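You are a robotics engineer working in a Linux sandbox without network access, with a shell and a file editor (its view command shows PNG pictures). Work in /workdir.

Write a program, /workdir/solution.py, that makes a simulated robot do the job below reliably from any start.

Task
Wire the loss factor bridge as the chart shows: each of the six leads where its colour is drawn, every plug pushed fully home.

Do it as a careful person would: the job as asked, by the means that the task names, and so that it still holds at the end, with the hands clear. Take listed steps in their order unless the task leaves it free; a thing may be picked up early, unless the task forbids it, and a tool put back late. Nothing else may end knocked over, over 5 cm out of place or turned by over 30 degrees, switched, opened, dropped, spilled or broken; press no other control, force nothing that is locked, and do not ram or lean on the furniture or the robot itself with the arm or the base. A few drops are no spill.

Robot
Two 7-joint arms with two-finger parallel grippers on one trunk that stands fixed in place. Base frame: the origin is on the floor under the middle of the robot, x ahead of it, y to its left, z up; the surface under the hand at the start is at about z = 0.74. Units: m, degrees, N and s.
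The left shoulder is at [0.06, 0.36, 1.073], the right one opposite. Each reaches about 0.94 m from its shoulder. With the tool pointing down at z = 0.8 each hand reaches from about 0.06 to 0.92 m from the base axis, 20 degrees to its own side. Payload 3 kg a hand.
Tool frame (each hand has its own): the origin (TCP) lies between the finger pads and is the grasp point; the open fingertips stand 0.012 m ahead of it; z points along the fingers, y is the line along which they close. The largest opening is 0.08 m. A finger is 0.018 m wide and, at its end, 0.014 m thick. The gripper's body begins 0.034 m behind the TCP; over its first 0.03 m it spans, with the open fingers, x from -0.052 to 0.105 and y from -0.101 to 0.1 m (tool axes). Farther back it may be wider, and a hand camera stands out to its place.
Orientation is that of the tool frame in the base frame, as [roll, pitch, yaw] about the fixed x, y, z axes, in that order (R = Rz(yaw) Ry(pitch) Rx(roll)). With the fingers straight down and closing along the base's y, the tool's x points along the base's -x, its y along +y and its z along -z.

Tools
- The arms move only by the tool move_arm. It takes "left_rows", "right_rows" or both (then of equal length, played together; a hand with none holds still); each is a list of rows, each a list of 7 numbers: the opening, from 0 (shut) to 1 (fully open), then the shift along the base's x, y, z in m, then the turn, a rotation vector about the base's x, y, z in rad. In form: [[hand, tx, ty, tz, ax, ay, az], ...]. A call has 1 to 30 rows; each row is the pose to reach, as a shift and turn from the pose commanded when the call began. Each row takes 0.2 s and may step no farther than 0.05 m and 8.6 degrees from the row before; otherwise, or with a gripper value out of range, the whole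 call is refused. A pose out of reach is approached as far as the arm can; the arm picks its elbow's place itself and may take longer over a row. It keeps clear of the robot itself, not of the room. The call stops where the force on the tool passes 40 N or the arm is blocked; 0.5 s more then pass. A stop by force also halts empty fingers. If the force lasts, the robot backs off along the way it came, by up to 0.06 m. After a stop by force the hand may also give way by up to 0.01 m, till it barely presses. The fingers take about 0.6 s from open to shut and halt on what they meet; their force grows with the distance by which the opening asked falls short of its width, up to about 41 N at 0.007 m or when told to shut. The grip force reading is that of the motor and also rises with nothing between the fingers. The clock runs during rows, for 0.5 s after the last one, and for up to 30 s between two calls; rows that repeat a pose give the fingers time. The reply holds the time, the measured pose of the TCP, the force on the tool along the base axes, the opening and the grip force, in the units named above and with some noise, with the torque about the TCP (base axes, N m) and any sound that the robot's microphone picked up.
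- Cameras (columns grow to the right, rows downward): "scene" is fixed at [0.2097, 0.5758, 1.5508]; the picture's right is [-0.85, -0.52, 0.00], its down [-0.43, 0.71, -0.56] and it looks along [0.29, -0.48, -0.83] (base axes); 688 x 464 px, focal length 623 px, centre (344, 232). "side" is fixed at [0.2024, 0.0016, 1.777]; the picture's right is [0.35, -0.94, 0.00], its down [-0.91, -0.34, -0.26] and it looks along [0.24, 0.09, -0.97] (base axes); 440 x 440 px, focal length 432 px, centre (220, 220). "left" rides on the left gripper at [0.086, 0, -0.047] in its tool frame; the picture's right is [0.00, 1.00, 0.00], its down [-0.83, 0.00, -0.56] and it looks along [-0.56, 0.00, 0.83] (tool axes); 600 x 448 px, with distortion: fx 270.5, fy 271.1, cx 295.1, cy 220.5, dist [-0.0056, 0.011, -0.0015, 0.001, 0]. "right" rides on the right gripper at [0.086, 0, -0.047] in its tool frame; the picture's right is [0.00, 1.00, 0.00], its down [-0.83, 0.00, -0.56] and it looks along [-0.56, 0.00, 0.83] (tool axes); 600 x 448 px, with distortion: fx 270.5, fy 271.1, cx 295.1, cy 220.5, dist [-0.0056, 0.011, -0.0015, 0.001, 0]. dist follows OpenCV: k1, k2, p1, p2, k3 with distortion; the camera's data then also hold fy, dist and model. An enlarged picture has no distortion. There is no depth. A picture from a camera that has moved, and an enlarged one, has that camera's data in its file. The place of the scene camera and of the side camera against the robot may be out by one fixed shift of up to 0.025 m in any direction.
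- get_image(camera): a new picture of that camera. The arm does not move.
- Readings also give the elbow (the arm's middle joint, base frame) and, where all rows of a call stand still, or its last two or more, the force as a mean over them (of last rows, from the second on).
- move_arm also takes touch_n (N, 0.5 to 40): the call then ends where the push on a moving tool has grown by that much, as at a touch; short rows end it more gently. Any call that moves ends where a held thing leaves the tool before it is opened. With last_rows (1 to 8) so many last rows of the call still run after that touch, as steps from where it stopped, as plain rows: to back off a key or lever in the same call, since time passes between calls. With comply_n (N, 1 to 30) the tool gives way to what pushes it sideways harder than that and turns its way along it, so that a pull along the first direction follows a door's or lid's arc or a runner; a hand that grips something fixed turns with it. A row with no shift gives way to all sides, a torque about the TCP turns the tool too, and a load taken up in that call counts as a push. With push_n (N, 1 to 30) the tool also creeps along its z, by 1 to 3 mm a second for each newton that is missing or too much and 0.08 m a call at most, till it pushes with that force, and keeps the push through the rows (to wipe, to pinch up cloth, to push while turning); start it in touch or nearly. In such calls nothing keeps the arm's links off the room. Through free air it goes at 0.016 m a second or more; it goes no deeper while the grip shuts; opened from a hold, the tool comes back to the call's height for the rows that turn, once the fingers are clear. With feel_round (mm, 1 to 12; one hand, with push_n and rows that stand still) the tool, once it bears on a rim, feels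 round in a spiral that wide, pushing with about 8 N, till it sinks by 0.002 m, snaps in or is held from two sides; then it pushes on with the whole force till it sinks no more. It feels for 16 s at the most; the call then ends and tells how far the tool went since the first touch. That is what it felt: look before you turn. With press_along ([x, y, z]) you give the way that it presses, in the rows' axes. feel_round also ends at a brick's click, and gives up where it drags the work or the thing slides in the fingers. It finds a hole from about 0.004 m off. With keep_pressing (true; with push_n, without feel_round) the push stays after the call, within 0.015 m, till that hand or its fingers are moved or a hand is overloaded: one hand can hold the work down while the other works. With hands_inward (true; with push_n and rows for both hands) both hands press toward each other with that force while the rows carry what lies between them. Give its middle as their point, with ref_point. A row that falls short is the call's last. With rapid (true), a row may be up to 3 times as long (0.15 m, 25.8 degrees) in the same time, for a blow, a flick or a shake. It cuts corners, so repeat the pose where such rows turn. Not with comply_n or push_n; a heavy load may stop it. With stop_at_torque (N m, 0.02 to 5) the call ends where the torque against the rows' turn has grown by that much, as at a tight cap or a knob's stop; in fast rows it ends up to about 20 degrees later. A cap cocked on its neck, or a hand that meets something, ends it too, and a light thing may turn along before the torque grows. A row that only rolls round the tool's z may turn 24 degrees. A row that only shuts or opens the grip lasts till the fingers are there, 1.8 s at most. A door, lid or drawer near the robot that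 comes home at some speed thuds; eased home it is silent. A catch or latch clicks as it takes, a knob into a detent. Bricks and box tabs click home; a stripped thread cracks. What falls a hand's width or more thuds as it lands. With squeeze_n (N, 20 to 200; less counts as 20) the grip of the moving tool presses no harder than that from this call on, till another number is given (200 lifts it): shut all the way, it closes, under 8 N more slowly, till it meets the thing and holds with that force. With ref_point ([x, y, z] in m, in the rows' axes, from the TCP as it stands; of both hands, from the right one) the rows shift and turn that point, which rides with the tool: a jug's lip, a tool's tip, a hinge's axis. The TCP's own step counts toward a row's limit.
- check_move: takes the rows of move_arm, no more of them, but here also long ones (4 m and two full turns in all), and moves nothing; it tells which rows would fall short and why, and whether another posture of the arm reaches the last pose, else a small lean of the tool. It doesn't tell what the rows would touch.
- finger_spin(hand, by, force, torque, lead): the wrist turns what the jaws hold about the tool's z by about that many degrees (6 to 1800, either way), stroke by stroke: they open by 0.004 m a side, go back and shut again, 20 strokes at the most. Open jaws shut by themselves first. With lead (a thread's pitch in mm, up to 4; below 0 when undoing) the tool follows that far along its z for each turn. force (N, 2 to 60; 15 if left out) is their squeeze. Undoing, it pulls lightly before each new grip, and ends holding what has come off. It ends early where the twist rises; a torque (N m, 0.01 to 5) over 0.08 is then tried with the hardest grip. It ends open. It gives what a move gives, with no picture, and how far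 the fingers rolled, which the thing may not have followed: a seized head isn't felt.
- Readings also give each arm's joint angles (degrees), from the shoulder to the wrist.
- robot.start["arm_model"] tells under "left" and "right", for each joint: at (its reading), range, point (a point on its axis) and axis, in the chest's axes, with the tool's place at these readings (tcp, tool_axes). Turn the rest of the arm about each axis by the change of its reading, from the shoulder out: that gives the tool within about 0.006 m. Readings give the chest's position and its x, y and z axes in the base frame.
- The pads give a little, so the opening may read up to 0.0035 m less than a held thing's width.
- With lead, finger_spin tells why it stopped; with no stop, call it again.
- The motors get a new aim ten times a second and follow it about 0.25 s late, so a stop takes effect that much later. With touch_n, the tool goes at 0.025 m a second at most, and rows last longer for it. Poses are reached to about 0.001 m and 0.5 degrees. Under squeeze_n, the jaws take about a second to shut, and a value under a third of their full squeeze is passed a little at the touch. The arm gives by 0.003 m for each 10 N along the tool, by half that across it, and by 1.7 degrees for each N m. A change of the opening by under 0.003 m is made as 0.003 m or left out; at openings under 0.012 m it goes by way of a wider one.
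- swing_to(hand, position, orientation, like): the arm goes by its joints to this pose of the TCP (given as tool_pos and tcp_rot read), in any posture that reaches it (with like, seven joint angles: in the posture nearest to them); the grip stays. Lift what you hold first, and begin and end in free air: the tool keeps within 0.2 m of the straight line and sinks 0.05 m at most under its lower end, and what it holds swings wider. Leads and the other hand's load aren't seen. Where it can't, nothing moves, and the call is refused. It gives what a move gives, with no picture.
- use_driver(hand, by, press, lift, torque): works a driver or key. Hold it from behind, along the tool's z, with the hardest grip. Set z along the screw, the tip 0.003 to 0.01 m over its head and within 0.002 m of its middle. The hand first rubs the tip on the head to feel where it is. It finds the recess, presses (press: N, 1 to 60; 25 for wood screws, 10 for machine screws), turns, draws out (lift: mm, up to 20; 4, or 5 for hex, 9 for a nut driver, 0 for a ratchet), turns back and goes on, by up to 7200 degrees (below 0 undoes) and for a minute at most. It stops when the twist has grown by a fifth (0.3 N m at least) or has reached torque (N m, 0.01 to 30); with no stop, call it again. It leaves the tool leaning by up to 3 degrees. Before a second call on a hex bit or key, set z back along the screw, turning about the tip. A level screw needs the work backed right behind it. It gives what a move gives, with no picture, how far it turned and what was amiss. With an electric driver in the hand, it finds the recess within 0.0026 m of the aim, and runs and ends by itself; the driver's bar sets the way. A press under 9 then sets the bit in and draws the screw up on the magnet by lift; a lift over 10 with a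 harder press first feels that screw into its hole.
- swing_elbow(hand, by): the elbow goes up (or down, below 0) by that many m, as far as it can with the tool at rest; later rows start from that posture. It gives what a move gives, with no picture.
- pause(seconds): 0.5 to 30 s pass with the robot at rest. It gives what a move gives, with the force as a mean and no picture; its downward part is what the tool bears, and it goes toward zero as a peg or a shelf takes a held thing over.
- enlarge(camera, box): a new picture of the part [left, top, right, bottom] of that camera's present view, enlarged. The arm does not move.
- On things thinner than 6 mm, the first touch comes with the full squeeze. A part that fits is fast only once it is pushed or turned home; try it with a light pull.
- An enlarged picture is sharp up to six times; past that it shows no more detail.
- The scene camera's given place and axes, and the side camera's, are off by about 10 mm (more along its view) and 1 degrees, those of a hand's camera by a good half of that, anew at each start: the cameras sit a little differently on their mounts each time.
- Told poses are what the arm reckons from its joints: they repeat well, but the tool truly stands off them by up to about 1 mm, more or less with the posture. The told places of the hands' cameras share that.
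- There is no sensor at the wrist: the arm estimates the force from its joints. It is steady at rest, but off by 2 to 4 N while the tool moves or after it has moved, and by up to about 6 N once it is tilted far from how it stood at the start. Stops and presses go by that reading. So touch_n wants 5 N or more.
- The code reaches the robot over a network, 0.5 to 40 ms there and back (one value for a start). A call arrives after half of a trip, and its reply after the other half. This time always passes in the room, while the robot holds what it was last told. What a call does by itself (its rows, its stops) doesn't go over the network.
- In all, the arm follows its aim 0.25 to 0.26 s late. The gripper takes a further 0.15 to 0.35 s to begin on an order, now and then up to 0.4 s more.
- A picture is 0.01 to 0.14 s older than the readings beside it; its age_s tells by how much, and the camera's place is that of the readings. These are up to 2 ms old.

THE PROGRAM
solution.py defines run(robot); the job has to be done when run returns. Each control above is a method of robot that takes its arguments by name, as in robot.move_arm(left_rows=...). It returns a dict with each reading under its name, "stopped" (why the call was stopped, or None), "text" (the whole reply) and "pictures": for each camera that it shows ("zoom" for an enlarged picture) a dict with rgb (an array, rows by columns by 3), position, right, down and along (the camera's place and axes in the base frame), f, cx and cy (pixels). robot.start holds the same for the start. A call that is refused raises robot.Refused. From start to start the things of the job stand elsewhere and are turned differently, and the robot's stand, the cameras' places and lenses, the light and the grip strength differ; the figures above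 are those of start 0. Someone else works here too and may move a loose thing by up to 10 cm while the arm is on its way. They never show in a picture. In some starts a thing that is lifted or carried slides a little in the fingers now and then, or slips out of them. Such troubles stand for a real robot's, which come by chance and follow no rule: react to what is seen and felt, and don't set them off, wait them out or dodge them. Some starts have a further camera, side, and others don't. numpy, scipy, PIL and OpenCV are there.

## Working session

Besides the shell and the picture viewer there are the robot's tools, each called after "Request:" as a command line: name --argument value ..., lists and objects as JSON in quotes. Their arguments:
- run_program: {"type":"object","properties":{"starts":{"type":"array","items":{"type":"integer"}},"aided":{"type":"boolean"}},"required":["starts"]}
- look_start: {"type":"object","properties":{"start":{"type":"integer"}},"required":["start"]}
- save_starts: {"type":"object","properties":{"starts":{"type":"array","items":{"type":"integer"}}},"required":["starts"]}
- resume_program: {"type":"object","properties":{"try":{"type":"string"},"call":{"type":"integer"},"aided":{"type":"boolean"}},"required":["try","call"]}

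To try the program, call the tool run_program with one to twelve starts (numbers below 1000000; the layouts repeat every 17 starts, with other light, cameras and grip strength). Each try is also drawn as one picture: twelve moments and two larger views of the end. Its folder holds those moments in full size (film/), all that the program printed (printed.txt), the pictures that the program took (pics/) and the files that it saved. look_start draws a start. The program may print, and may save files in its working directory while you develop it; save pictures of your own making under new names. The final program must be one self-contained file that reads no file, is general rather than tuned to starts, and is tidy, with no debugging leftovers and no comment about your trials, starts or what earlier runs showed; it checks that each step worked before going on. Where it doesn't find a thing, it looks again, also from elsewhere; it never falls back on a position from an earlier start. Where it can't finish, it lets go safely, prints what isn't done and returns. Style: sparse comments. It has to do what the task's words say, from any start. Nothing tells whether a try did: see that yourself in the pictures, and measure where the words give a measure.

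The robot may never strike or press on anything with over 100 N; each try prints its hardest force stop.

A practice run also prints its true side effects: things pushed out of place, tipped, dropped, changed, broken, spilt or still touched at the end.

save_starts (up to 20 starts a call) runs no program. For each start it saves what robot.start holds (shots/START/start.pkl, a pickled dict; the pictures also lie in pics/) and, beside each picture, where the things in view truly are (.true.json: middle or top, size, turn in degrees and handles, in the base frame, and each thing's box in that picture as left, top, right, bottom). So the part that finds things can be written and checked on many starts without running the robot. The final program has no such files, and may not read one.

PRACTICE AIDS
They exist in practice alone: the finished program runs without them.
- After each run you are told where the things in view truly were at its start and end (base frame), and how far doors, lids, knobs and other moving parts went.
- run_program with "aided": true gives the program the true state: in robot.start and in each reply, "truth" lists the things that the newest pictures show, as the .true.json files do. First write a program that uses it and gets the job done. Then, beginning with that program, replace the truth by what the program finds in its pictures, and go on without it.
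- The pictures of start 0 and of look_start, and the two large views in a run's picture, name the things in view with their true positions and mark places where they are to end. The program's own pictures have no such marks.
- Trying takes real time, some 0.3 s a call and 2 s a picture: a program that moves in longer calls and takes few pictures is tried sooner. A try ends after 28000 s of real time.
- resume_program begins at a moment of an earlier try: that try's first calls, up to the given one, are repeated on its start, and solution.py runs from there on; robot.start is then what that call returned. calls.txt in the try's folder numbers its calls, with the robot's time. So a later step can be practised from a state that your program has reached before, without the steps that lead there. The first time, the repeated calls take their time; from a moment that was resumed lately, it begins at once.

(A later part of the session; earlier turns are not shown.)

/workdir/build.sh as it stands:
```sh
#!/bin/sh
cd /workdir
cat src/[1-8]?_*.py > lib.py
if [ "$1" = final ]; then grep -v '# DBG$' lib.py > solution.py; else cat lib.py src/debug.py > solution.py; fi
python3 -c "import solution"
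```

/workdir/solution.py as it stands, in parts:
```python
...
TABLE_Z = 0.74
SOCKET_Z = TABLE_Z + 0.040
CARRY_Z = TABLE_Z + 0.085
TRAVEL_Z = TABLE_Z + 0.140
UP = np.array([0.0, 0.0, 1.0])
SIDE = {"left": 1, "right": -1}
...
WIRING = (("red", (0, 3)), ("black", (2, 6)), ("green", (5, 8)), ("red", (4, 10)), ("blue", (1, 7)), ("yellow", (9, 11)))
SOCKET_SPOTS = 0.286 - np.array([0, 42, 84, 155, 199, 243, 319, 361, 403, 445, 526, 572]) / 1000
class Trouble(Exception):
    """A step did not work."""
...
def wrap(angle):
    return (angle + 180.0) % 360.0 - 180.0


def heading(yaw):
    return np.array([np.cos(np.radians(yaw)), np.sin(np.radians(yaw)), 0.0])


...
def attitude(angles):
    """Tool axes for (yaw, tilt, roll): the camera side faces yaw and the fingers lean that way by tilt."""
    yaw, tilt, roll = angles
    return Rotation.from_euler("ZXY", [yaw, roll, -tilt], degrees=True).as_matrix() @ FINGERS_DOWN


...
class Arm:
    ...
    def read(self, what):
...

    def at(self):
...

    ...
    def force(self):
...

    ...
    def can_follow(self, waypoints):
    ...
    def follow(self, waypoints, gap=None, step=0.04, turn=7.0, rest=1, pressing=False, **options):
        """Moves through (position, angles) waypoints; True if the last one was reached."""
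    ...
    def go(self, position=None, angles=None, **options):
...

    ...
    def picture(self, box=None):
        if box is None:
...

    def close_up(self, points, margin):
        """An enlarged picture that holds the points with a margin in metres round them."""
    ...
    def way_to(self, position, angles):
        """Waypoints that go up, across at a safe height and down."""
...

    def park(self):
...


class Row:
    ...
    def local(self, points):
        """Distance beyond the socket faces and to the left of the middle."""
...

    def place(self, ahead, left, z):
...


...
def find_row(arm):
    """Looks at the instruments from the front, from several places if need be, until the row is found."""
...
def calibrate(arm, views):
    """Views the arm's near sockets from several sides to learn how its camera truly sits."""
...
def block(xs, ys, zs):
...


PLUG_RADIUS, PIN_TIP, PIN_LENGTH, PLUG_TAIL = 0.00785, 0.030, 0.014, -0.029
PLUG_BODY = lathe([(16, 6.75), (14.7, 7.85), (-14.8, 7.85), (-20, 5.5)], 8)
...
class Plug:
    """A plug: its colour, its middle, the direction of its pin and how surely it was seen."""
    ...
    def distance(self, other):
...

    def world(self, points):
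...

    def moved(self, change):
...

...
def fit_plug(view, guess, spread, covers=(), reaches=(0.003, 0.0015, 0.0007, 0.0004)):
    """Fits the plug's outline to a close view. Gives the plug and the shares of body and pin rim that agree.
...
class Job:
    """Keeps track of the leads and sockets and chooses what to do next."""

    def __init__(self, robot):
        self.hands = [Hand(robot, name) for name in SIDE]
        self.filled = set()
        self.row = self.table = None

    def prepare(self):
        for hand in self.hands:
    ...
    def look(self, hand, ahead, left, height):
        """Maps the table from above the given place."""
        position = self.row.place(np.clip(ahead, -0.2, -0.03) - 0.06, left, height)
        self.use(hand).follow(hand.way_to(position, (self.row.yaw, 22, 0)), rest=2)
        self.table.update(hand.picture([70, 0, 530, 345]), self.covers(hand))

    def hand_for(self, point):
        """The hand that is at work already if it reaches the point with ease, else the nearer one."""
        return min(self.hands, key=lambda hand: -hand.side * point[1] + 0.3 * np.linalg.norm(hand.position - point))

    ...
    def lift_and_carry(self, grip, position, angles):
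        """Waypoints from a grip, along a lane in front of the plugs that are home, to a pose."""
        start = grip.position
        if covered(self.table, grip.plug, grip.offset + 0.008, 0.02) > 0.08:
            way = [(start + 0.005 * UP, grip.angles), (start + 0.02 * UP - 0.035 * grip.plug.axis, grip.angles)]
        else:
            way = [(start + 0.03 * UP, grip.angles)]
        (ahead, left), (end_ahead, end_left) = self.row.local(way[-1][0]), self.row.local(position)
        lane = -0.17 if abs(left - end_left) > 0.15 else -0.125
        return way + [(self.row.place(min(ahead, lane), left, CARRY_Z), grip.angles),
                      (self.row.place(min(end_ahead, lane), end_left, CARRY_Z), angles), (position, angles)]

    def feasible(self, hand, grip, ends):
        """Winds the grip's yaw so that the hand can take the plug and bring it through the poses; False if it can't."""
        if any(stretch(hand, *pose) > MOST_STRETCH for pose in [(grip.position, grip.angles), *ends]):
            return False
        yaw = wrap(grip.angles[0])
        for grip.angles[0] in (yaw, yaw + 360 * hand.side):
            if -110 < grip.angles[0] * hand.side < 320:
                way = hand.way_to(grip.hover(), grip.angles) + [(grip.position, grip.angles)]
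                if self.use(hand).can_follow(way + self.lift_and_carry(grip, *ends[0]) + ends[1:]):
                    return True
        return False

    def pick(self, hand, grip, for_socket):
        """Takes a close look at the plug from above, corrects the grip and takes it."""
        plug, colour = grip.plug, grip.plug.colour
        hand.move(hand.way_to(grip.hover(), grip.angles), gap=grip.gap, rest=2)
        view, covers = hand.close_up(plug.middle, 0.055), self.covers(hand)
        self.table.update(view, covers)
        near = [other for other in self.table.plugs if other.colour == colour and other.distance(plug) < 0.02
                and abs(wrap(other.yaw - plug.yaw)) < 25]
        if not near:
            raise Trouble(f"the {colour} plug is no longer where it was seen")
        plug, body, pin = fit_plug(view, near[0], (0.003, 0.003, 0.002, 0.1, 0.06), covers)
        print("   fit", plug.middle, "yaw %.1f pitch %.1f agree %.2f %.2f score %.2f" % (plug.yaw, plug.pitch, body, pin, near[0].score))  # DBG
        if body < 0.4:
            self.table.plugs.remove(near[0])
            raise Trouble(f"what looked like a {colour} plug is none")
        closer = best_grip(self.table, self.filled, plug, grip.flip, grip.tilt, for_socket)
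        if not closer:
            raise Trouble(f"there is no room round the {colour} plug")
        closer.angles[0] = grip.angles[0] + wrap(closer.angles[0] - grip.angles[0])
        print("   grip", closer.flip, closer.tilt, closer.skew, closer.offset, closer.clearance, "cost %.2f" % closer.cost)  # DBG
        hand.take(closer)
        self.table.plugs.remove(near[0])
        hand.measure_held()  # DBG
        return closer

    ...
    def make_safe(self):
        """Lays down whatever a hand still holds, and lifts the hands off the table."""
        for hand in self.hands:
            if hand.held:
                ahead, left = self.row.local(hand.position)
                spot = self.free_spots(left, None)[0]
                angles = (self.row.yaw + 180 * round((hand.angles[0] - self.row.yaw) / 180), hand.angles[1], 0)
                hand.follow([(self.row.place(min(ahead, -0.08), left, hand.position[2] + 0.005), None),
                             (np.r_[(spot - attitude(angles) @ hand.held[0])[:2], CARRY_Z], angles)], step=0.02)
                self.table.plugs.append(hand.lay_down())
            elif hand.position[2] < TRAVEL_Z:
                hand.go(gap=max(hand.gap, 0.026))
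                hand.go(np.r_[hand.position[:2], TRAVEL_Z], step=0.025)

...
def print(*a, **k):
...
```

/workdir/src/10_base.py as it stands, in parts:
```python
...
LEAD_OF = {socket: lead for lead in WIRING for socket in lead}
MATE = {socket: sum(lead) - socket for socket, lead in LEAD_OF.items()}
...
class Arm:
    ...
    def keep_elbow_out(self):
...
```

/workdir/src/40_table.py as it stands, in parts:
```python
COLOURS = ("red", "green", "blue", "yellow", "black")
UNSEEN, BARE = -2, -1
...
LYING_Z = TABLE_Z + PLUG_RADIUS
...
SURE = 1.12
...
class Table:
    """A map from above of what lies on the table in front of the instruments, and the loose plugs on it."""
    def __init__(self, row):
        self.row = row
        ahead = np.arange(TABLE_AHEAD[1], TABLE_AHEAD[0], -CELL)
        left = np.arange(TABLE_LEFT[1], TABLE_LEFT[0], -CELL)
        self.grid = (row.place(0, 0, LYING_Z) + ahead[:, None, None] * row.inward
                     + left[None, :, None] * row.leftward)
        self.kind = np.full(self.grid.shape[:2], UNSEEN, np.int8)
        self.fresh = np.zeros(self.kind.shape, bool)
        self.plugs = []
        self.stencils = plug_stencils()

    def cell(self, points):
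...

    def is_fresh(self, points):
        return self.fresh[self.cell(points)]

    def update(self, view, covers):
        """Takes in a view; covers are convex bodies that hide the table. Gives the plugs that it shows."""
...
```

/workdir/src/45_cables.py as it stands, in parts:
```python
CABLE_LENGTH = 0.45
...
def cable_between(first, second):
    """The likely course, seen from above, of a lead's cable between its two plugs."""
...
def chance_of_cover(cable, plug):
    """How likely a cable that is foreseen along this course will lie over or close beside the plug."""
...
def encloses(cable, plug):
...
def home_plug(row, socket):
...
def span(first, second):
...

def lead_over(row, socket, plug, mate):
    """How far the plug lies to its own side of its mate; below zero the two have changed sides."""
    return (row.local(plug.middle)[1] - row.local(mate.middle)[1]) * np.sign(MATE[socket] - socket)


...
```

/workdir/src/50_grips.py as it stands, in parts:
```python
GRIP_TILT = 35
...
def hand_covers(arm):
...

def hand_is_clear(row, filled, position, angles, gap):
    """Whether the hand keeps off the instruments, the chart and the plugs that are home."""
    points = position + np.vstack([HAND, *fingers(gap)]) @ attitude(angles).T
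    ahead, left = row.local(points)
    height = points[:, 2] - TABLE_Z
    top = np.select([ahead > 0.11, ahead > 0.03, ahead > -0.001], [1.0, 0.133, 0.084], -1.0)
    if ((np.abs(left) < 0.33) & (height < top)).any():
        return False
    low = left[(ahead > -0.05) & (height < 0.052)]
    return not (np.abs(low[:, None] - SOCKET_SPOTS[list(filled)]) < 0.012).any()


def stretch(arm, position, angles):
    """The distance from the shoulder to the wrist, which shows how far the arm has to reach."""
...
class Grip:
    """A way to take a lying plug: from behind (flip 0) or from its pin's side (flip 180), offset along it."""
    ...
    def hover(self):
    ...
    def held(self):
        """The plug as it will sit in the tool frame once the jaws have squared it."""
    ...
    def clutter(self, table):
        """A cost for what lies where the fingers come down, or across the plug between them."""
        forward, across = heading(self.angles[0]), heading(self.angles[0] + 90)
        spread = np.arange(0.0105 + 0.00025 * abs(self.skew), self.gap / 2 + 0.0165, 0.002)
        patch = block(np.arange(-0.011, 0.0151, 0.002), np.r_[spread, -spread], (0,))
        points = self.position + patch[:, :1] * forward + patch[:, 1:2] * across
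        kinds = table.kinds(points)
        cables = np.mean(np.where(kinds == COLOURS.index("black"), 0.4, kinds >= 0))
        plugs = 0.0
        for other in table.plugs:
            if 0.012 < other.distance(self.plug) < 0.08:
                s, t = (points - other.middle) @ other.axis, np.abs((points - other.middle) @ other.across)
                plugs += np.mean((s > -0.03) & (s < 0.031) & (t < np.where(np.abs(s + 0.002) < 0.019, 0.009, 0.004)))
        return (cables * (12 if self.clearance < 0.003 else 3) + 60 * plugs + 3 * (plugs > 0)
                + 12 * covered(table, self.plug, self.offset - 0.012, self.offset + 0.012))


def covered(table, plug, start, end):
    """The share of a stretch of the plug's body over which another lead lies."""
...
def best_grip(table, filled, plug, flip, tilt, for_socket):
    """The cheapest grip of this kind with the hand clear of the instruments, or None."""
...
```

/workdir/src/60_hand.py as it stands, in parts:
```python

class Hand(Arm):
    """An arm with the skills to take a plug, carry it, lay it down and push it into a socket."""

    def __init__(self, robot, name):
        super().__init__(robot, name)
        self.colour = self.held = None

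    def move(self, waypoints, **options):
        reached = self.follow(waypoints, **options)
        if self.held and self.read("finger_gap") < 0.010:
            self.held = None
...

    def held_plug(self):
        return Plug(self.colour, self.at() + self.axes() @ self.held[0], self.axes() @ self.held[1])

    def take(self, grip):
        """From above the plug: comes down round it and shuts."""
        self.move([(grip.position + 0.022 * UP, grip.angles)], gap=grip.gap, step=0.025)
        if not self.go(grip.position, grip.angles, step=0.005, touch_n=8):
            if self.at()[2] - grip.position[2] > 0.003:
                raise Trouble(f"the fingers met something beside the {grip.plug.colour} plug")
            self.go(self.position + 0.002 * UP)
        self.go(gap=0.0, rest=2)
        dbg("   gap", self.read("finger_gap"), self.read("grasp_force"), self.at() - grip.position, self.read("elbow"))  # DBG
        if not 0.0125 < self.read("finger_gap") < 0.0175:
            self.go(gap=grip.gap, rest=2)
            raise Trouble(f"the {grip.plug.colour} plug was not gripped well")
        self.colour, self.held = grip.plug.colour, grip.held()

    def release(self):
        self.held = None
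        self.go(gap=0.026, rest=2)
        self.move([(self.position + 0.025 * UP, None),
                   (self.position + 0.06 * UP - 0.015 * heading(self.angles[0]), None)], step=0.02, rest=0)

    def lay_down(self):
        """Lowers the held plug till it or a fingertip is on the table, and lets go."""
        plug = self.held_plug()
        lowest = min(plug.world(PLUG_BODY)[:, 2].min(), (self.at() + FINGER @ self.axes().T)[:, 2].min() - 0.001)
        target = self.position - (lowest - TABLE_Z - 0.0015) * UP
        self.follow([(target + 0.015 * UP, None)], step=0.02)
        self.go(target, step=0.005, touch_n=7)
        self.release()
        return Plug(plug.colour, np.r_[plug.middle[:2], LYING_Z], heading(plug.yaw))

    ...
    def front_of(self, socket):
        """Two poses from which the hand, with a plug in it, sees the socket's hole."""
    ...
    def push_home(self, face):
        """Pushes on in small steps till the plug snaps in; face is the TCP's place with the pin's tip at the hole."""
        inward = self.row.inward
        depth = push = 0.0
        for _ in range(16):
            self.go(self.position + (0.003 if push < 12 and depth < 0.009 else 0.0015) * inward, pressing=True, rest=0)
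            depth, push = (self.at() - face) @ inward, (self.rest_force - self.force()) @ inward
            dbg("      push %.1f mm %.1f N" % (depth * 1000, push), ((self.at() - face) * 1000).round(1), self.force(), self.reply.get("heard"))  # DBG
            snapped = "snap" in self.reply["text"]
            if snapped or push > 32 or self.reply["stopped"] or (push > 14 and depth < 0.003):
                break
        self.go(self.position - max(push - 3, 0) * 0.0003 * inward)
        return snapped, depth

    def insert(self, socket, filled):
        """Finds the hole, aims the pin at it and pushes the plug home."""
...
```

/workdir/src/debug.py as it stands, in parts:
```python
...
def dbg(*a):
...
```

```bash
cd /workdir && python3 - <<'E'
def sub(path, old, new):
    s=open(path).read()
    assert old in s, (path, old)
    open(path,'w').write(s.replace(old,new,1))
p='src/45_cables.py'
s=open(p).read()
s=s[:s.index('def lead_over')]+'''def on_its_side(row, socket, plug, other_socket, other):
    """How far a plug lies to that side of another on which its socket is; below zero they have changed sides."""
    return (row.local(plug.middle)[1] - row.local(other.middle)[1]) * np.sign(other_socket - socket)


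class Forecast:
    """Foresees which loose plugs the cables will come to lie on, and the order that spares them best."""

    def __init__(self, row, ends, filled, leads, moved=None):
        self.row, self.ends, self.filled, self.leads, self.moved = row, ends, frozenset(filled), leads, moved
        for name in ("cable", "cover", "strain", "best"):
            setattr(self, name, functools.cache(getattr(self, name)))

    def end(self, socket, is_home):
        return home_plug(self.row, socket) if is_home else self.ends[socket]

    def cable(self, lead, done):
        return cable_between(*(self.end(socket, socket in done) for socket in lead))

    def cover(self, socket, lead, done):
        as_it_lies = done == self.filled.intersection(lead) and self.moved not in lead
        return chance_of_cover(self.cable(lead, done), self.ends[socket]) * (0.3 if as_it_lies else 1.0)

    def risk(self, socket, leads, done):
        return sum(self.cover(socket, lead, done.intersection(lead)) for lead in leads if socket not in lead)

    def strain(self, socket, mate_is_home):
        """A cost for twisting the lead or dragging its other plug along."""
        home, mate = home_plug(self.row, socket), self.end(MATE[socket], mate_is_home)
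        margin = on_its_side(self.row, socket, home, MATE[socket], mate)
        return 0.6 * (margin < 0) + 0.4 * (margin < 0.035) + 1.0 * (span(home, mate) > CABLE_LENGTH + 0.01)

    def best(self, done):
        """The least cost of bringing the other plugs home, and that order with each plug's risk of being covered."""
        plans, loose = [], set(itertools.chain(*self.leads)) - done
        for socket in loose:
            cost, order = self.best(done | {socket})
            risk = self.risk(socket, self.leads, done)
            cost += 0.2 * sum(self.risk(other, [LEAD_OF[socket]], done | {socket}) for other in loose)
            cost += risk + self.strain(socket, MATE[socket] in done) - 0.0005 * socket * len(done)
            plans.append((cost, [(socket, risk), *order]))
        return min(plans, default=(0.0, []))

    def in_the_way(self, socket):
        """Whether any lead will at some time lie round or near this socket's plug."""
        states = [(lead, self.filled.union(done).intersection(lead))
                  for lead in self.leads for done in (lead[:1], lead[1:], lead)]
        return any(self.cover(socket, lead, done) > 0.1 or encloses(self.cable(lead, done), self.ends[socket])
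                   for lead, done in states)
'''
open(p,'w').write(s)

p='src/50_grips.py'
sub(p,'if 0.012 < other.distance(self.plug) < 0.08:','if 0.012 < other.distance(self.plug) < 0.08 and other.score > 1.0:')

p='src/60_hand.py'
s=open(p).read()
s=s.replace('''

class Hand(Arm):''','''

TUG_N = 12


class Hand(Arm):''')
s=s.replace('''            if self.at()[2] - grip.position[2] > 0.003:
                raise Trouble(f"the fingers met something beside the {grip.plug.colour} plug")''','''            if np.linalg.norm(self.at() - grip.position) > 0.003:
                raise Trouble(f"the fingers could not come down round the {grip.plug.colour} plug")''')
s=s.replace('''    def held_plug(self):''','''    def carry(self, waypoints):
        """Moves slowly, and stops where a cable holds the hand back."""
        self.move(waypoints, step=0.03, touch_n=TUG_N, rest=0)

    def held_plug(self):''')
s=s.replace('''        self.move([(self.position + 0.025 * UP, None),
                   (self.position + 0.06 * UP - 0.015 * heading(self.angles[0]), None)], step=0.02, rest=0)
''','''        self.carry([(self.position + 0.025 * UP, None), (self.position + 0.06 * UP - 0.015 * heading(self.angles[0]), None)])
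''')
s=s.replace('''        """Lowers the held plug till it or a fingertip is on the table, and lets go."""''','''        """Lowers the held plug till it or a fingertip is on the table, and gives it as it lies."""''')
s=s.replace('''        self.release()
        return Plug(plug.colour''','''        return Plug(plug.colour''')
s=s.replace('''        inward = self.row.inward
        depth = push = 0.0''','''        inward = self.row.inward
        depth, push = (self.at() - face) @ inward, (self.rest_force - self.force()) @ inward''')
s+='''
    def push_again(self, plug, socket):
        """Takes hold of a plug that is not quite home and pushes it in."""
        grip = Grip(plug, 0, GRIP_TILT, 0, -0.006, 0.0022)
        self.take(grip)
        self.rest_force = self.force()
        self.push_home(self.at() + self.row.sockets[socket] - plug.along(PIN_TIP))
        self.release()

    def seated(self, socket):
        """Looks down on the socket. Gives the plug in it and how far that stands out, or None if there is none."""
        home = home_plug(self.row, socket)
        self.move([(self.row.place(-0.045, SOCKET_SPOTS[socket], 0.855), (self.row.yaw, GRIP_TILT, 0))], rest=2)
        view, covers = self.close_up(home.along(-0.008), 0.03), [instruments(self.row), *hand_covers(self)]
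        fits = [fit_plug(view, home.moved([-back, 0, 0, 0, 0]), (0.003, 0.0005, 0.0003, 0.02, 0.01), covers)
                for back in (0, 0.005, 0.010)]
        plug, body, _ = max(fits, key=lambda fit: fit[1])
        dbg("   seated", socket, ((plug.middle - home.middle) * 1000).round(1), "agree %.2f" % body)  # DBG
        return (plug, (home.middle - plug.middle) @ self.row.inward) if body > 0.5 else None
'''
open(p,'w').write(s)
sub('src/50_grips.py','def hand_is_clear','''def instruments(row):
    return np.array([row.place(*corner) for corner in block((0, 0.11), (-0.325, 0.325), (TABLE_Z, 0.87))])


def hand_is_clear''')
E
cat > src/70_job.py <<'E'


MOST_STRETCH = 0.69
NEAR_LEADS, FAR_LEADS = list(WIRING)[:4], list(WIRING)[4:]
# Where along the row the far leads' plugs wait, clear of the other leads: the outer plug first.
WAITING_SPOTS = {9: 0.42, 11: 0.35, 7: -0.39, 1: -0.32}


class Job:
    """Keeps track of the leads and sockets and chooses what to do next."""

    def __init__(self, robot):
        self.hands = [Hand(robot, name) for name in SIDE]
        self.filled, self.ends = set(), {}
        self.shifts = dict.fromkeys(LEAD_OF, 0)
        self.row = self.table = None

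    def prepare(self):
        for hand in self.hands:
            hand.follow(hand.way_to((0.44, 0.5 * hand.side, 1.06), (180 * hand.side, 0, 0)), rest=0)
        for hand in self.hands:
            calibrate(hand, find_row(hand))
            if not self.table:
                self.row, self.table = hand.row, Table(hand.row)
            for left in (0.12, 0.37):
                self.look(hand, -0.13, left * hand.side, 1.0)
            hand.park()

    def use(self, hand):
        for other in self.hands:
            if other is not hand and other.row:
                other.park()
        if hand.position[2] < TRAVEL_Z:
            hand.go(np.r_[hand.position[:2], TRAVEL_Z])
        hand.keep_elbow_out()
        return hand

    def covers(self, hand):
        home = [home_plug(self.row, socket).world(PLUG_BODY * 1.2) for socket in self.filled]
        return [instruments(self.row), *hand_covers(hand), *home]

    def look(self, hand, ahead, left, height):
        """Maps the table from above the given place."""
        position = self.row.place(np.clip(ahead, -0.2, -0.03) - 0.06, left, height)
        self.use(hand).follow(hand.way_to(position, (self.row.yaw, 22, 0)), rest=2)
        self.table.update(hand.picture([70, 0, 530, 345]), self.covers(hand))

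    def hand_for(self, point):
        """The hand that is at work already if it reaches the point with ease, else the nearer one."""
        return min(self.hands, key=lambda hand: -hand.side * point[1] + 0.3 * np.linalg.norm(hand.position - point))

    def was_seen(self, *plugs):
        """Looks at those places that have not been seen since the last move; True if there were none."""
        seen = True
        for plug in plugs:
            if not self.table.is_fresh(plug.middle):
                self.look(self.hand_for(plug.middle), *self.row.local(plug.middle), 0.97)
                self.table.fresh[self.table.cell(plug.middle)], seen = True, False
        return seen

    def assign(self):
        """Gives each socket its plug, left to left so that no lead is twisted; True if all are beyond doubt."""
        self.ends, certain = {socket: home_plug(self.row, socket) for socket in self.filled}, True
        for colour in COLOURS:
            sockets = [k for k in range(12) if WIRING[LEAD_OF[k]] == colour and k not in self.filled]
            plugs = sorted((plug for plug in self.table.plugs if plug.colour == colour), key=lambda plug: -plug.score)
            certain &= not sockets or sum(plug.score > SURE for plug in plugs) == len(sockets)
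            if len(plugs) >= len(sockets):
                self.ends.update(zip(sockets, sorted(plugs[:len(sockets)], key=lambda plug: -self.row.local(plug.middle)[1])))
        return certain

    def locate(self):
        """Searches the table, from other places each time, while plugs are missing or in doubt."""
        while not self.assign() and self.table.searches < 3:
            dbg("search", self.table.searches, [(p.colour, np.round(self.row.local(p.middle), 2).tolist(), round(float(p.score), 2)) for p in self.table.plugs])  # DBG
            shift = (0.0, 0.05, -0.06)[self.table.searches]
            self.table.searches += 1
            first = min(self.hands, key=lambda hand: hand.position[2])
            for left in first.side * np.array([0.37, 0.12, -0.12, -0.37]):
                self.look(self.hand_for(self.row.place(0, left, 1.0)), -0.13 + shift, left + shift, 1.0)

    def lift_and_carry(self, grip, position, angles):
        """Waypoints from a grip, along a lane in front of the plugs that are home, to a pose."""
        start = grip.position
        if covered(self.table, grip.plug, grip.offset + 0.008, 0.02) > 0.08:
            way = [(start + 0.005 * UP, grip.angles), (start + 0.02 * UP - 0.035 * grip.plug.axis, grip.angles)]
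        else:
            way = [(start + 0.03 * UP, grip.angles)]
        (ahead, left), (end_ahead, end_left) = self.row.local(way[-1][0]), self.row.local(position)
        lane = -0.17 if abs(left - end_left) > 0.15 else -0.125
        return way + [(self.row.place(min(ahead, lane), left, CARRY_Z), grip.angles),
                      (self.row.place(min(end_ahead, lane), end_left, CARRY_Z), angles), (position, angles)]

    def feasible(self, hand, grip, ends):
        """Winds the grip's yaw so that the hand can take the plug and bring it through the poses; False if it can't."""
        grip.angles[0] = (wrap(grip.angles[0] * hand.side - 70) + 70) * hand.side
        if any(stretch(hand, *pose) > MOST_STRETCH for pose in [(grip.position, grip.angles), *ends]):
            return False
        way = self.use(hand).way_to(grip.hover(), grip.angles) + [(grip.position, grip.angles)]
        return hand.can_follow(way + self.lift_and_carry(grip, *ends[0]) + ends[1:])

    def pick(self, hand, grip, for_socket):
        """Takes a close look at the plug from above, corrects the grip and takes it."""
        plug, colour = grip.plug, grip.plug.colour
        hand.move(hand.way_to(grip.hover(), grip.angles), gap=grip.gap, rest=2)
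        view, covers = hand.close_up(plug.middle, 0.055), self.covers(hand)
        self.table.update(view, covers)
        near = [other for other in self.table.plugs if other.colour == colour and other.distance(plug) < 0.02
                and abs(wrap(other.yaw - plug.yaw)) < 25]
        if not near:
            raise Trouble(f"the {colour} plug is no longer where it was seen")
        plug, body, pin = fit_plug(view, near[0], (0.003, 0.003, 0.002, 0.1, 0.06), covers)
        dbg("   fit", plug.middle, "yaw %.1f pitch %.1f agree %.2f %.2f score %.2f" % (plug.yaw, plug.pitch, body, pin, near[0].score))  # DBG
        if body < 0.4:
            self.table.plugs.remove(near[0])
            raise Trouble(f"what looked like a {colour} plug is none")
        closer = best_grip(self.table, self.filled, plug, grip.flip, grip.tilt, for_socket)
        if not closer:
            raise Trouble(f"there is no room round the {colour} plug")
        closer.angles[0] = grip.angles[0] + wrap(closer.angles[0] - grip.angles[0])
        dbg("   grip", closer.flip, closer.tilt, closer.skew, closer.offset, closer.clearance, "cost %.2f" % closer.cost)  # DBG
        self.table.go_stale()
        hand.take(closer)
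        self.table.plugs.remove(near[0])
        hand.close_up([plug.along(-0.015), plug.along(PIN_TIP)], 0.03)  # DBG
        return closer

    def plug_in(self, socket):
        """Puts the socket's plug in if one hand can do it all; False if none can."""
        plug = self.ends[socket]
        grip = best_grip(self.table, self.filled, plug, 0, GRIP_TILT, True)
        if not grip or grip.cost > 6:
            dbg("no direct grip for", socket, grip and grip.cost)  # DBG
            return False
        for hand in sorted(self.hands, key=lambda hand: -hand.side * (plug.middle + self.row.sockets[socket])[1]):
            front = hand.front_of(socket)
            home = (self.row.place(-0.01, SOCKET_SPOTS[socket], SOCKET_Z + 0.01), front[0][1])
            if self.feasible(hand, grip, front + [home]):
                dbg("PLUG", plug.colour, np.round(self.row.local(plug.middle), 3), round(plug.yaw), "->", socket, hand.name)  # DBG
                grip = self.pick(hand, grip, True)
                hand.carry(self.lift_and_carry(grip, *front[0]))
                hand.insert(socket, self.filled)
                self.check(hand, socket)
                return True
        return False

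    def check(self, hand, socket):
        """Sees whether the socket's plug is fully home, and pushes it again if it stands out."""
        self.filled.discard(socket)
        for _ in range(3):
            found = hand.seated(socket)
            if not found:
                raise Trouble(f"socket {socket + 1} is empty")
            if found[1] < 0.0015:
                self.filled.add(socket)
                return
            hand.push_again(found[0], socket)
        raise Trouble(f"the plug in socket {socket + 1} does not go home")

    def free_spots(self, socket, goal):
        """Ways to lay the socket's plug down near a place along the row, as (cost, plug), the best first."""
        plug, spots = self.ends[socket], []
        patch = block(np.arange(-0.034, 0.04, 0.003), np.arange(-0.033, 0.034, 0.003), (0,))
        for ahead, left in itertools.product(np.arange(-0.28, -0.099, 0.015), np.arange(-0.435, 0.44, 0.015)):
            there = Plug(plug.colour, self.row.place(ahead, left, LYING_Z), self.row.inward)
            points = there.world(patch)
            along, across = (points - plug.middle) @ plug.axis, (points - plug.middle) @ plug.across
            kinds = np.where((np.abs(along + 0.03) < 0.065) & (np.abs(across) < 0.013), BARE, self.table.kinds(points))
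            cost = 6 * abs(left - goal) + 3 * abs(ahead + 0.18) + 16 * np.mean(kinds >= 0) + np.mean(kinds == UNSEEN)
            for k, other in self.ends.items():
                if k != socket:
                    cost += 5 * (other.distance(there) < 0.055)
                    if k == MATE[socket] or (other.colour == plug.colour and k not in self.filled):
                        cost += 4 * (on_its_side(self.row, socket, there, k, other) < 0.04)
            cost += 40 * max(span(there, self.ends.get(MATE[socket], there)) - (CABLE_LENGTH - 0.04), 0)
            spots.append((cost, there))
        return sorted(spots, key=lambda spot: spot[0])

    def shift(self, socket, spots):
        """Lays the plug down on the first of the spots in reach, with its pin towards the instruments."""
        plug = self.ends[socket]
        grips = [best_grip(self.table, self.filled, plug, flip, tilt, False)
                 for flip, tilt in ((0, GRIP_TILT), (0, 10), (180, 10), (180, GRIP_TILT))]
        for grip in sorted(filter(None, grips), key=lambda grip: grip.cost):
            for hand in sorted(self.hands, key=lambda hand: -hand.side * (plug.middle + spots[0][1].middle)[1]):
                angles = (self.row.yaw + grip.flip * hand.side, grip.tilt, 0)
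                offset = attitude(angles) @ grip.held()[0]
                there = next((there for _, there in spots if stretch(hand, there.middle - offset, angles) < MOST_STRETCH - 0.05
                              and hand_is_clear(self.row, self.filled, there.middle - offset, angles, 0.026)), plug)
                above = (np.r_[(there.middle - offset)[:2], CARRY_Z], angles)
                if there is not plug and self.feasible(hand, grip, [above, (there.middle - offset, angles)]):
                    if self.was_seen(there):
                        dbg("SHIFT", socket, plug.colour, np.round(self.row.local(plug.middle), 3), round(plug.yaw), "->", np.round(self.row.local(there.middle), 3), hand.name)  # DBG
                        self.shifts[socket] += 1
                        grip = self.pick(hand, grip, False)
                        hand.carry(self.lift_and_carry(grip, *above))
                        self.table.plugs.append(hand.lay_down())
                        hand.release()
                    return
        self.shifts[socket] += 1
        raise Trouble(f"a {plug.colour} plug cannot be reached")

    def clear_the_way(self, forecast, cost, order):
        """Moves a plug aside on which a cable would come to lie; True if there was something to see to."""
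        for socket, goal in WAITING_SPOTS.items():
            lead = LEAD_OF[socket]
            if (all(k in self.ends and k not in self.filled for k in lead) and self.shifts[socket] < 2
                    and abs(self.row.local(self.ends[socket].middle)[1]) < abs(goal) - 0.02
                    and any(map(forecast.in_the_way, lead))):
                if self.was_seen(self.ends[socket]):
                    self.shift(socket, self.free_spots(socket, goal))
                return True
        first = order[0][0]
        for socket, risk in order[1:]:
            if self.shifts[socket] < 2 and min(risk, forecast.risk(socket, [LEAD_OF[first]], forecast.filled | {first})) > 0.2:
                if not self.was_seen(self.ends[socket]):
                    return True
                here = self.row.local(self.ends[socket].middle)[1]
                spots = [(clutter + 5 * Forecast(self.row, {**self.ends, socket: there}, self.filled, forecast.leads,
                                                 socket).best(forecast.filled)[0], there)
                         for clutter, there in self.free_spots(socket, here)[:120]]
                spots.sort(key=lambda spot: spot[0])
                dbg("   victim", socket, "now %.2f best %.2f" % (5 * cost, spots[0][0]))  # DBG
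                if spots[0][0] < 5 * cost + 0.5:
                    self.shift(socket, spots)
                    return True
        return False

    def advance(self, lead):
        """Plugs in an end of a far lead, or brings one nearer by as much as its cable allows."""
        sockets = [k for k in lead if k not in self.filled]
        if not self.was_seen(*(self.ends[k] for k in sockets)):
            return
        forecast = Forecast(self.row, self.ends, self.filled, [lead])
        for socket in sockets:
            if forecast.strain(socket, MATE[socket] in self.filled) < 0.5 and self.plug_in(socket):
                return
        spots = {k: self.free_spots(k, SOCKET_SPOTS[k]) for k in sockets}
        socket = max(sockets, key=lambda k: self.ends[k].distance(home_plug(self.row, k))
                     - spots[k][0][1].distance(home_plug(self.row, k)) - 0.02 * self.shifts[k])
        self.shift(socket, spots[socket])

    def step(self):
        """Takes one look, or moves one plug."""
        self.locate()
        near, far = ([lead for lead in leads if all(k in self.ends for k in lead)] for leads in (NEAR_LEADS, FAR_LEADS))
        forecast = Forecast(self.row, self.ends, self.filled, near)
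        cost, order = forecast.best(forecast.filled)
        dbg("plan %.2f" % cost, [(k, round(r, 2)) for k, r in order])  # DBG
        far = [lead for lead in far if not self.filled.issuperset(lead)]
        if order:
            socket = order[0][0]
            if (self.was_seen(self.ends[socket], self.ends[MATE[socket]]) and not self.clear_the_way(forecast, cost, order)
                    and not self.plug_in(socket)):
                self.shift(socket, self.free_spots(socket, self.row.local(self.ends[socket].middle)[1]))
        elif far:
            self.advance(far[0])
        else:
            self.table.go_stale()
            raise Trouble("a plug was not found")

    def inspect(self):
        """Looks once more at every plug that was put in."""
        for socket in sorted(self.filled):
            self.check(self.use(self.hands[socket > 5]), socket)

    def make_safe(self):
        """Lays down whatever a hand still holds, and lifts the hands off the table."""
        for hand in self.hands:
            if hand.held:
                ahead, left = self.row.local(hand.position)
                socket = min((k for k in self.ends if k not in self.filled), key=lambda k: self.ends[k].distance(hand.taken))
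                there = self.free_spots(socket, (left + self.row.local(hand.taken.middle)[1]) / 2)[0][1]
                angles = (self.row.yaw + 180 * round((hand.angles[0] - self.row.yaw) / 180), hand.angles[1], 0)
                hand.follow([(self.row.place(min(ahead, -0.08), left, hand.position[2] + 0.005), None),
                             (np.r_[(there.middle - attitude(angles) @ hand.held[0])[:2], CARRY_Z], angles)], step=0.02)
                self.table.plugs.append(hand.lay_down())
                hand.release()
            elif hand.position[2] < TRAVEL_Z:
                hand.go(gap=max(hand.gap, 0.026))
                hand.go(np.r_[hand.position[:2], TRAVEL_Z], step=0.025)

    def work(self):
        self.prepare()
        troubles = 0
        for _ in range(150):
            try:
                self.make_safe()
                if troubles > 5:
                    return
                if len(self.filled) == 12:
                    return self.inspect()
                self.step()
            except Trouble as trouble:
                print(trouble)
                troubles += 1


def run(robot):
    job = Job(robot)
    try:
        job.work()
    except Trouble as trouble:
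        print(trouble)
    for hand in job.hands:
        hand.park()
    print("filled", sorted(job.filled))
E
python3 - <<'E'
def sub(path, old, new):
    s=open(path).read()
    assert old in s, (path, old)
    open(path,'w').write(s.replace(old,new,1))
p='/workdir/src/40_table.py'
sub(p,'''        self.fresh = np.zeros(self.kind.shape, bool)
        self.plugs = []
''','''        self.go_stale()
        self.plugs = []
''')
sub(p,'''    def is_fresh(self''','''    def go_stale(self):
        self.fresh, self.searches = np.zeros(self.kind.shape, bool), 0

    def is_fresh(self''')
p='/workdir/src/60_hand.py'
sub(p,'self.colour = self.held = None','self.colour = self.held = self.taken = None')
sub(p,'self.colour, self.held = grip.plug.colour, grip.held()','self.colour, self.held, self.taken = grip.plug.colour, grip.held(), grip.plug')
E
cd /workdir && ./build.sh && python3 --version && python3 -m pyflakes solution.py 2>/dev/null | head
```

```text
Python 3.13.15
```

Request:
run_program --starts '[0,13,14]'

```text
start 0: the program ran to its end; ended at 1141 s after 728 calls; force stops 0; side effects: none; picture: runs/011_start0/film.png
truly, at the start (base frame, m): yellow test lead middle [0.393, 0.399, 0.743]; yellow test plug middle [0.536, 0.4, 0.748], turned -103.0 degrees; yellow test plug middle [0.521, 0.336, 0.748], turned -103.0 degrees; red test lead middle [0.433, 0.141, 0.743]; red test plug middle [0.549, 0.226, 0.748], turned -67.0 degrees; red test plug middle [0.575, 0.165, 0.748], turned -67.0 degrees; black test lead middle [0.371, 0.09, 0.744]; black test plug middle [0.512, 0.118, 0.748], turned -92.0 degrees; black test plug middle [0.51, 0.052, 0.748], turned -92.0 degrees; green test lead middle [0.371, -0.104, 0.743]; green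 test plug middle [0.498, -0.037, 0.748], turned -76.0 degrees; green test plug middle [0.514, -0.101, 0.748], turned -76.0 degrees; red test lead middle [0.407, -0.256, 0.743]; red test plug middle [0.523, -0.173, 0.748], turned -68.0 degrees; red test plug middle [0.548, -0.234, 0.748], turned -68.0 degrees; blue test lead middle [0.477, -0.404, 0.743]
truly, at the end (base frame, m): yellow test lead middle [0.475, -0.202, 0.758]; yellow test plug middle [0.61, -0.143, 0.78], turned -90.0 degrees; yellow test plug middle [0.61, -0.27, 0.78], turned -90.0 degrees; red test lead middle [0.476, 0.226, 0.756]; red test plug middle [0.61, 0.302, 0.78], turned -90.0 degrees; red test plug middle [0.61, 0.147, 0.78], turned -90.0 degrees; black test lead middle [0.485, 0.097, 0.757]; black test plug middle [0.61, 0.218, 0.78], turned -90.0 degrees; black test plug middle [0.611, -0.017, 0.78], turned -90.0 degrees; green test lead middle [0.477, -0.019, 0.756]; green test plug middle [0.611, 0.059, 0.78], turned -90.0 degrees; green test plug middle [0.61, -0.101, 0.78], turned -90.0 degrees; red test lead middle [0.503, -0.059, 0.761]; red test plug middle [0.611, 0.103, 0.78], turned -90.0 degrees; red test plug middle [0.611, -0.224, 0.78], turned -90.0 degrees; blue test lead middle [0.5, 0.097, 0.762]
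[728] filled [0, 1, 2, 3, 4, 5, 6, 7, 8, 9, 10, 11]

start 13: the program ran to its end; ended at 2219 s after 1370 calls; force stops 0; side effects: none; picture: runs/011_start13/film.png
truly, at the start (base frame, m): yellow test lead middle [0.316, 0.458, 0.743]; yellow test plug middle [0.457, 0.453, 0.748], turned -107.0 degrees; yellow test plug middle [0.445, 0.392, 0.748], turned -106.0 degrees; red test lead middle [0.427, 0.398, 0.743]; red test plug middle [0.564, 0.352, 0.748], turned -121.0 degrees; red test plug middle [0.528, 0.297, 0.748], turned -120.0 degrees; black test lead middle [0.427, 0.229, 0.743]; black test plug middle [0.57, 0.237, 0.748], turned -100.0 degrees; black test plug middle [0.558, 0.172, 0.748], turned -100.0 degrees; green test lead middle [0.386, 0.0, 0.743]; green test plug middle [0.512, 0.067, 0.748], turned -75.0 degrees; green test plug middle [0.529, 0.004, 0.748], turned -75.0 degrees; red test lead middle [0.439, -0.105, 0.744]; red test plug middle [0.57, -0.046, 0.748], turned -79.0 degrees; red test plug middle [0.582, -0.111, 0.748], turned -79.0 degrees; blue test lead middle [0.342, -0.145, 0.743]
truly, at the end (base frame, m): yellow test lead middle [0.474, -0.102, 0.758]; yellow test plug middle [0.61, -0.043, 0.78], turned -90.0 degrees; yellow test plug middle [0.61, -0.17, 0.78], turned -90.0 degrees; red test lead middle [0.476, 0.326, 0.758]; red test plug middle [0.61, 0.402, 0.78], turned -90.0 degrees; red test plug middle [0.611, 0.247, 0.78], turned -90.0 degrees; black test lead middle [0.485, 0.199, 0.755]; black test plug middle [0.61, 0.318, 0.78], turned -90.0 degrees; black test plug middle [0.611, 0.083, 0.78], turned -90.0 degrees; green test lead middle [0.477, 0.08, 0.756]; green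 test plug middle [0.61, 0.159, 0.78], turned -90.0 degrees; green test plug middle [0.61, -0.001, 0.78], turned -90.0 degrees; red test lead middle [0.503, 0.04, 0.761]; red test plug middle [0.611, 0.203, 0.78], turned -89.0 degrees; red test plug middle [0.611, -0.124, 0.78], turned -90.0 degrees; blue test lead middle [0.5, 0.199, 0.762]
[1013] the left arm did not get through: None
[1370] filled [0, 1, 2, 3, 4, 5, 6, 7, 8, 9, 10, 11]

start 14: the program ran to its end; ended at 421 s after 309 calls; force stops 0; side effects: none; picture: runs/011_start14/film.png
truly, at the start (base frame, m): yellow test lead middle [0.4, 0.41, 0.743]; yellow test plug middle [0.535, 0.362, 0.748], turned -123.0 degrees; yellow test plug middle [0.499, 0.307, 0.748], turned -123.0 degrees; red test lead middle [0.419, 0.267, 0.743]; red test plug middle [0.558, 0.23, 0.748], turned -118.0 degrees; red test plug middle [0.527, 0.172, 0.748], turned -118.0 degrees; black test lead middle [0.49, 0.012, 0.743]; black test plug middle [0.613, 0.085, 0.748], turned -73.0 degrees; black test plug middle [0.633, 0.022, 0.748], turned -73.0 degrees; green test lead middle [0.48, -0.076, 0.743]; green test plug middle [0.614, -0.026, 0.748], turned -83.0 degrees; green test plug middle [0.622, -0.091, 0.748], turned -83.0 degrees; red test lead middle [0.465, -0.219, 0.743]; red test plug middle [0.606, -0.174, 0.748], turned -83.0 degrees; red test plug middle [0.601, -0.24, 0.748], turned -84.0 degrees; blue test lead middle [0.37, -0.31, 0.743]
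truly, at the end (base frame, m): yellow test lead middle [0.363, 0.4, 0.742]; yellow test plug middle [0.502, 0.436, 0.748], turned -94.0 degrees; yellow test plug middle [0.502, 0.361, 0.748], turned -92.0 degrees; red test lead middle [0.526, 0.227, 0.758]; red test plug middle [0.66, 0.302, 0.78], turned -90.0 degrees; red test plug middle [0.66, 0.147, 0.78], turned -90.0 degrees; black test lead middle [0.515, 0.139, 0.751]; black test plug middle [0.66, 0.218, 0.78], turned -90.0 degrees; black test plug middle [0.631, 0.02, 0.748], turned -111.0 degrees; green test lead middle [0.526, -0.02, 0.756]; green test plug middle [0.659, 0.06, 0.78], turned -91.0 degrees; green test plug middle [0.66, -0.101, 0.78], turned -90.0 degrees; red test lead middle [0.465, -0.219, 0.743]; red test plug middle [0.606, -0.174, 0.748], turned -83.0 degrees; red test plug middle [0.601, -0.24, 0.748], turned -84.0 degrees; blue test lead middle [0.37, -0.31, 0.743]
[256] the fingers could not come down round the black plug
[266] the fingers could not come down round the black plug
[276] the fingers could not come down round the black plug
[286] the fingers could not come down round the black plug
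[296] the fingers could not come down round the black plug
[306] the fingers could not come down round the black plug
[309] filled [0, 2, 3, 5, 8]
```

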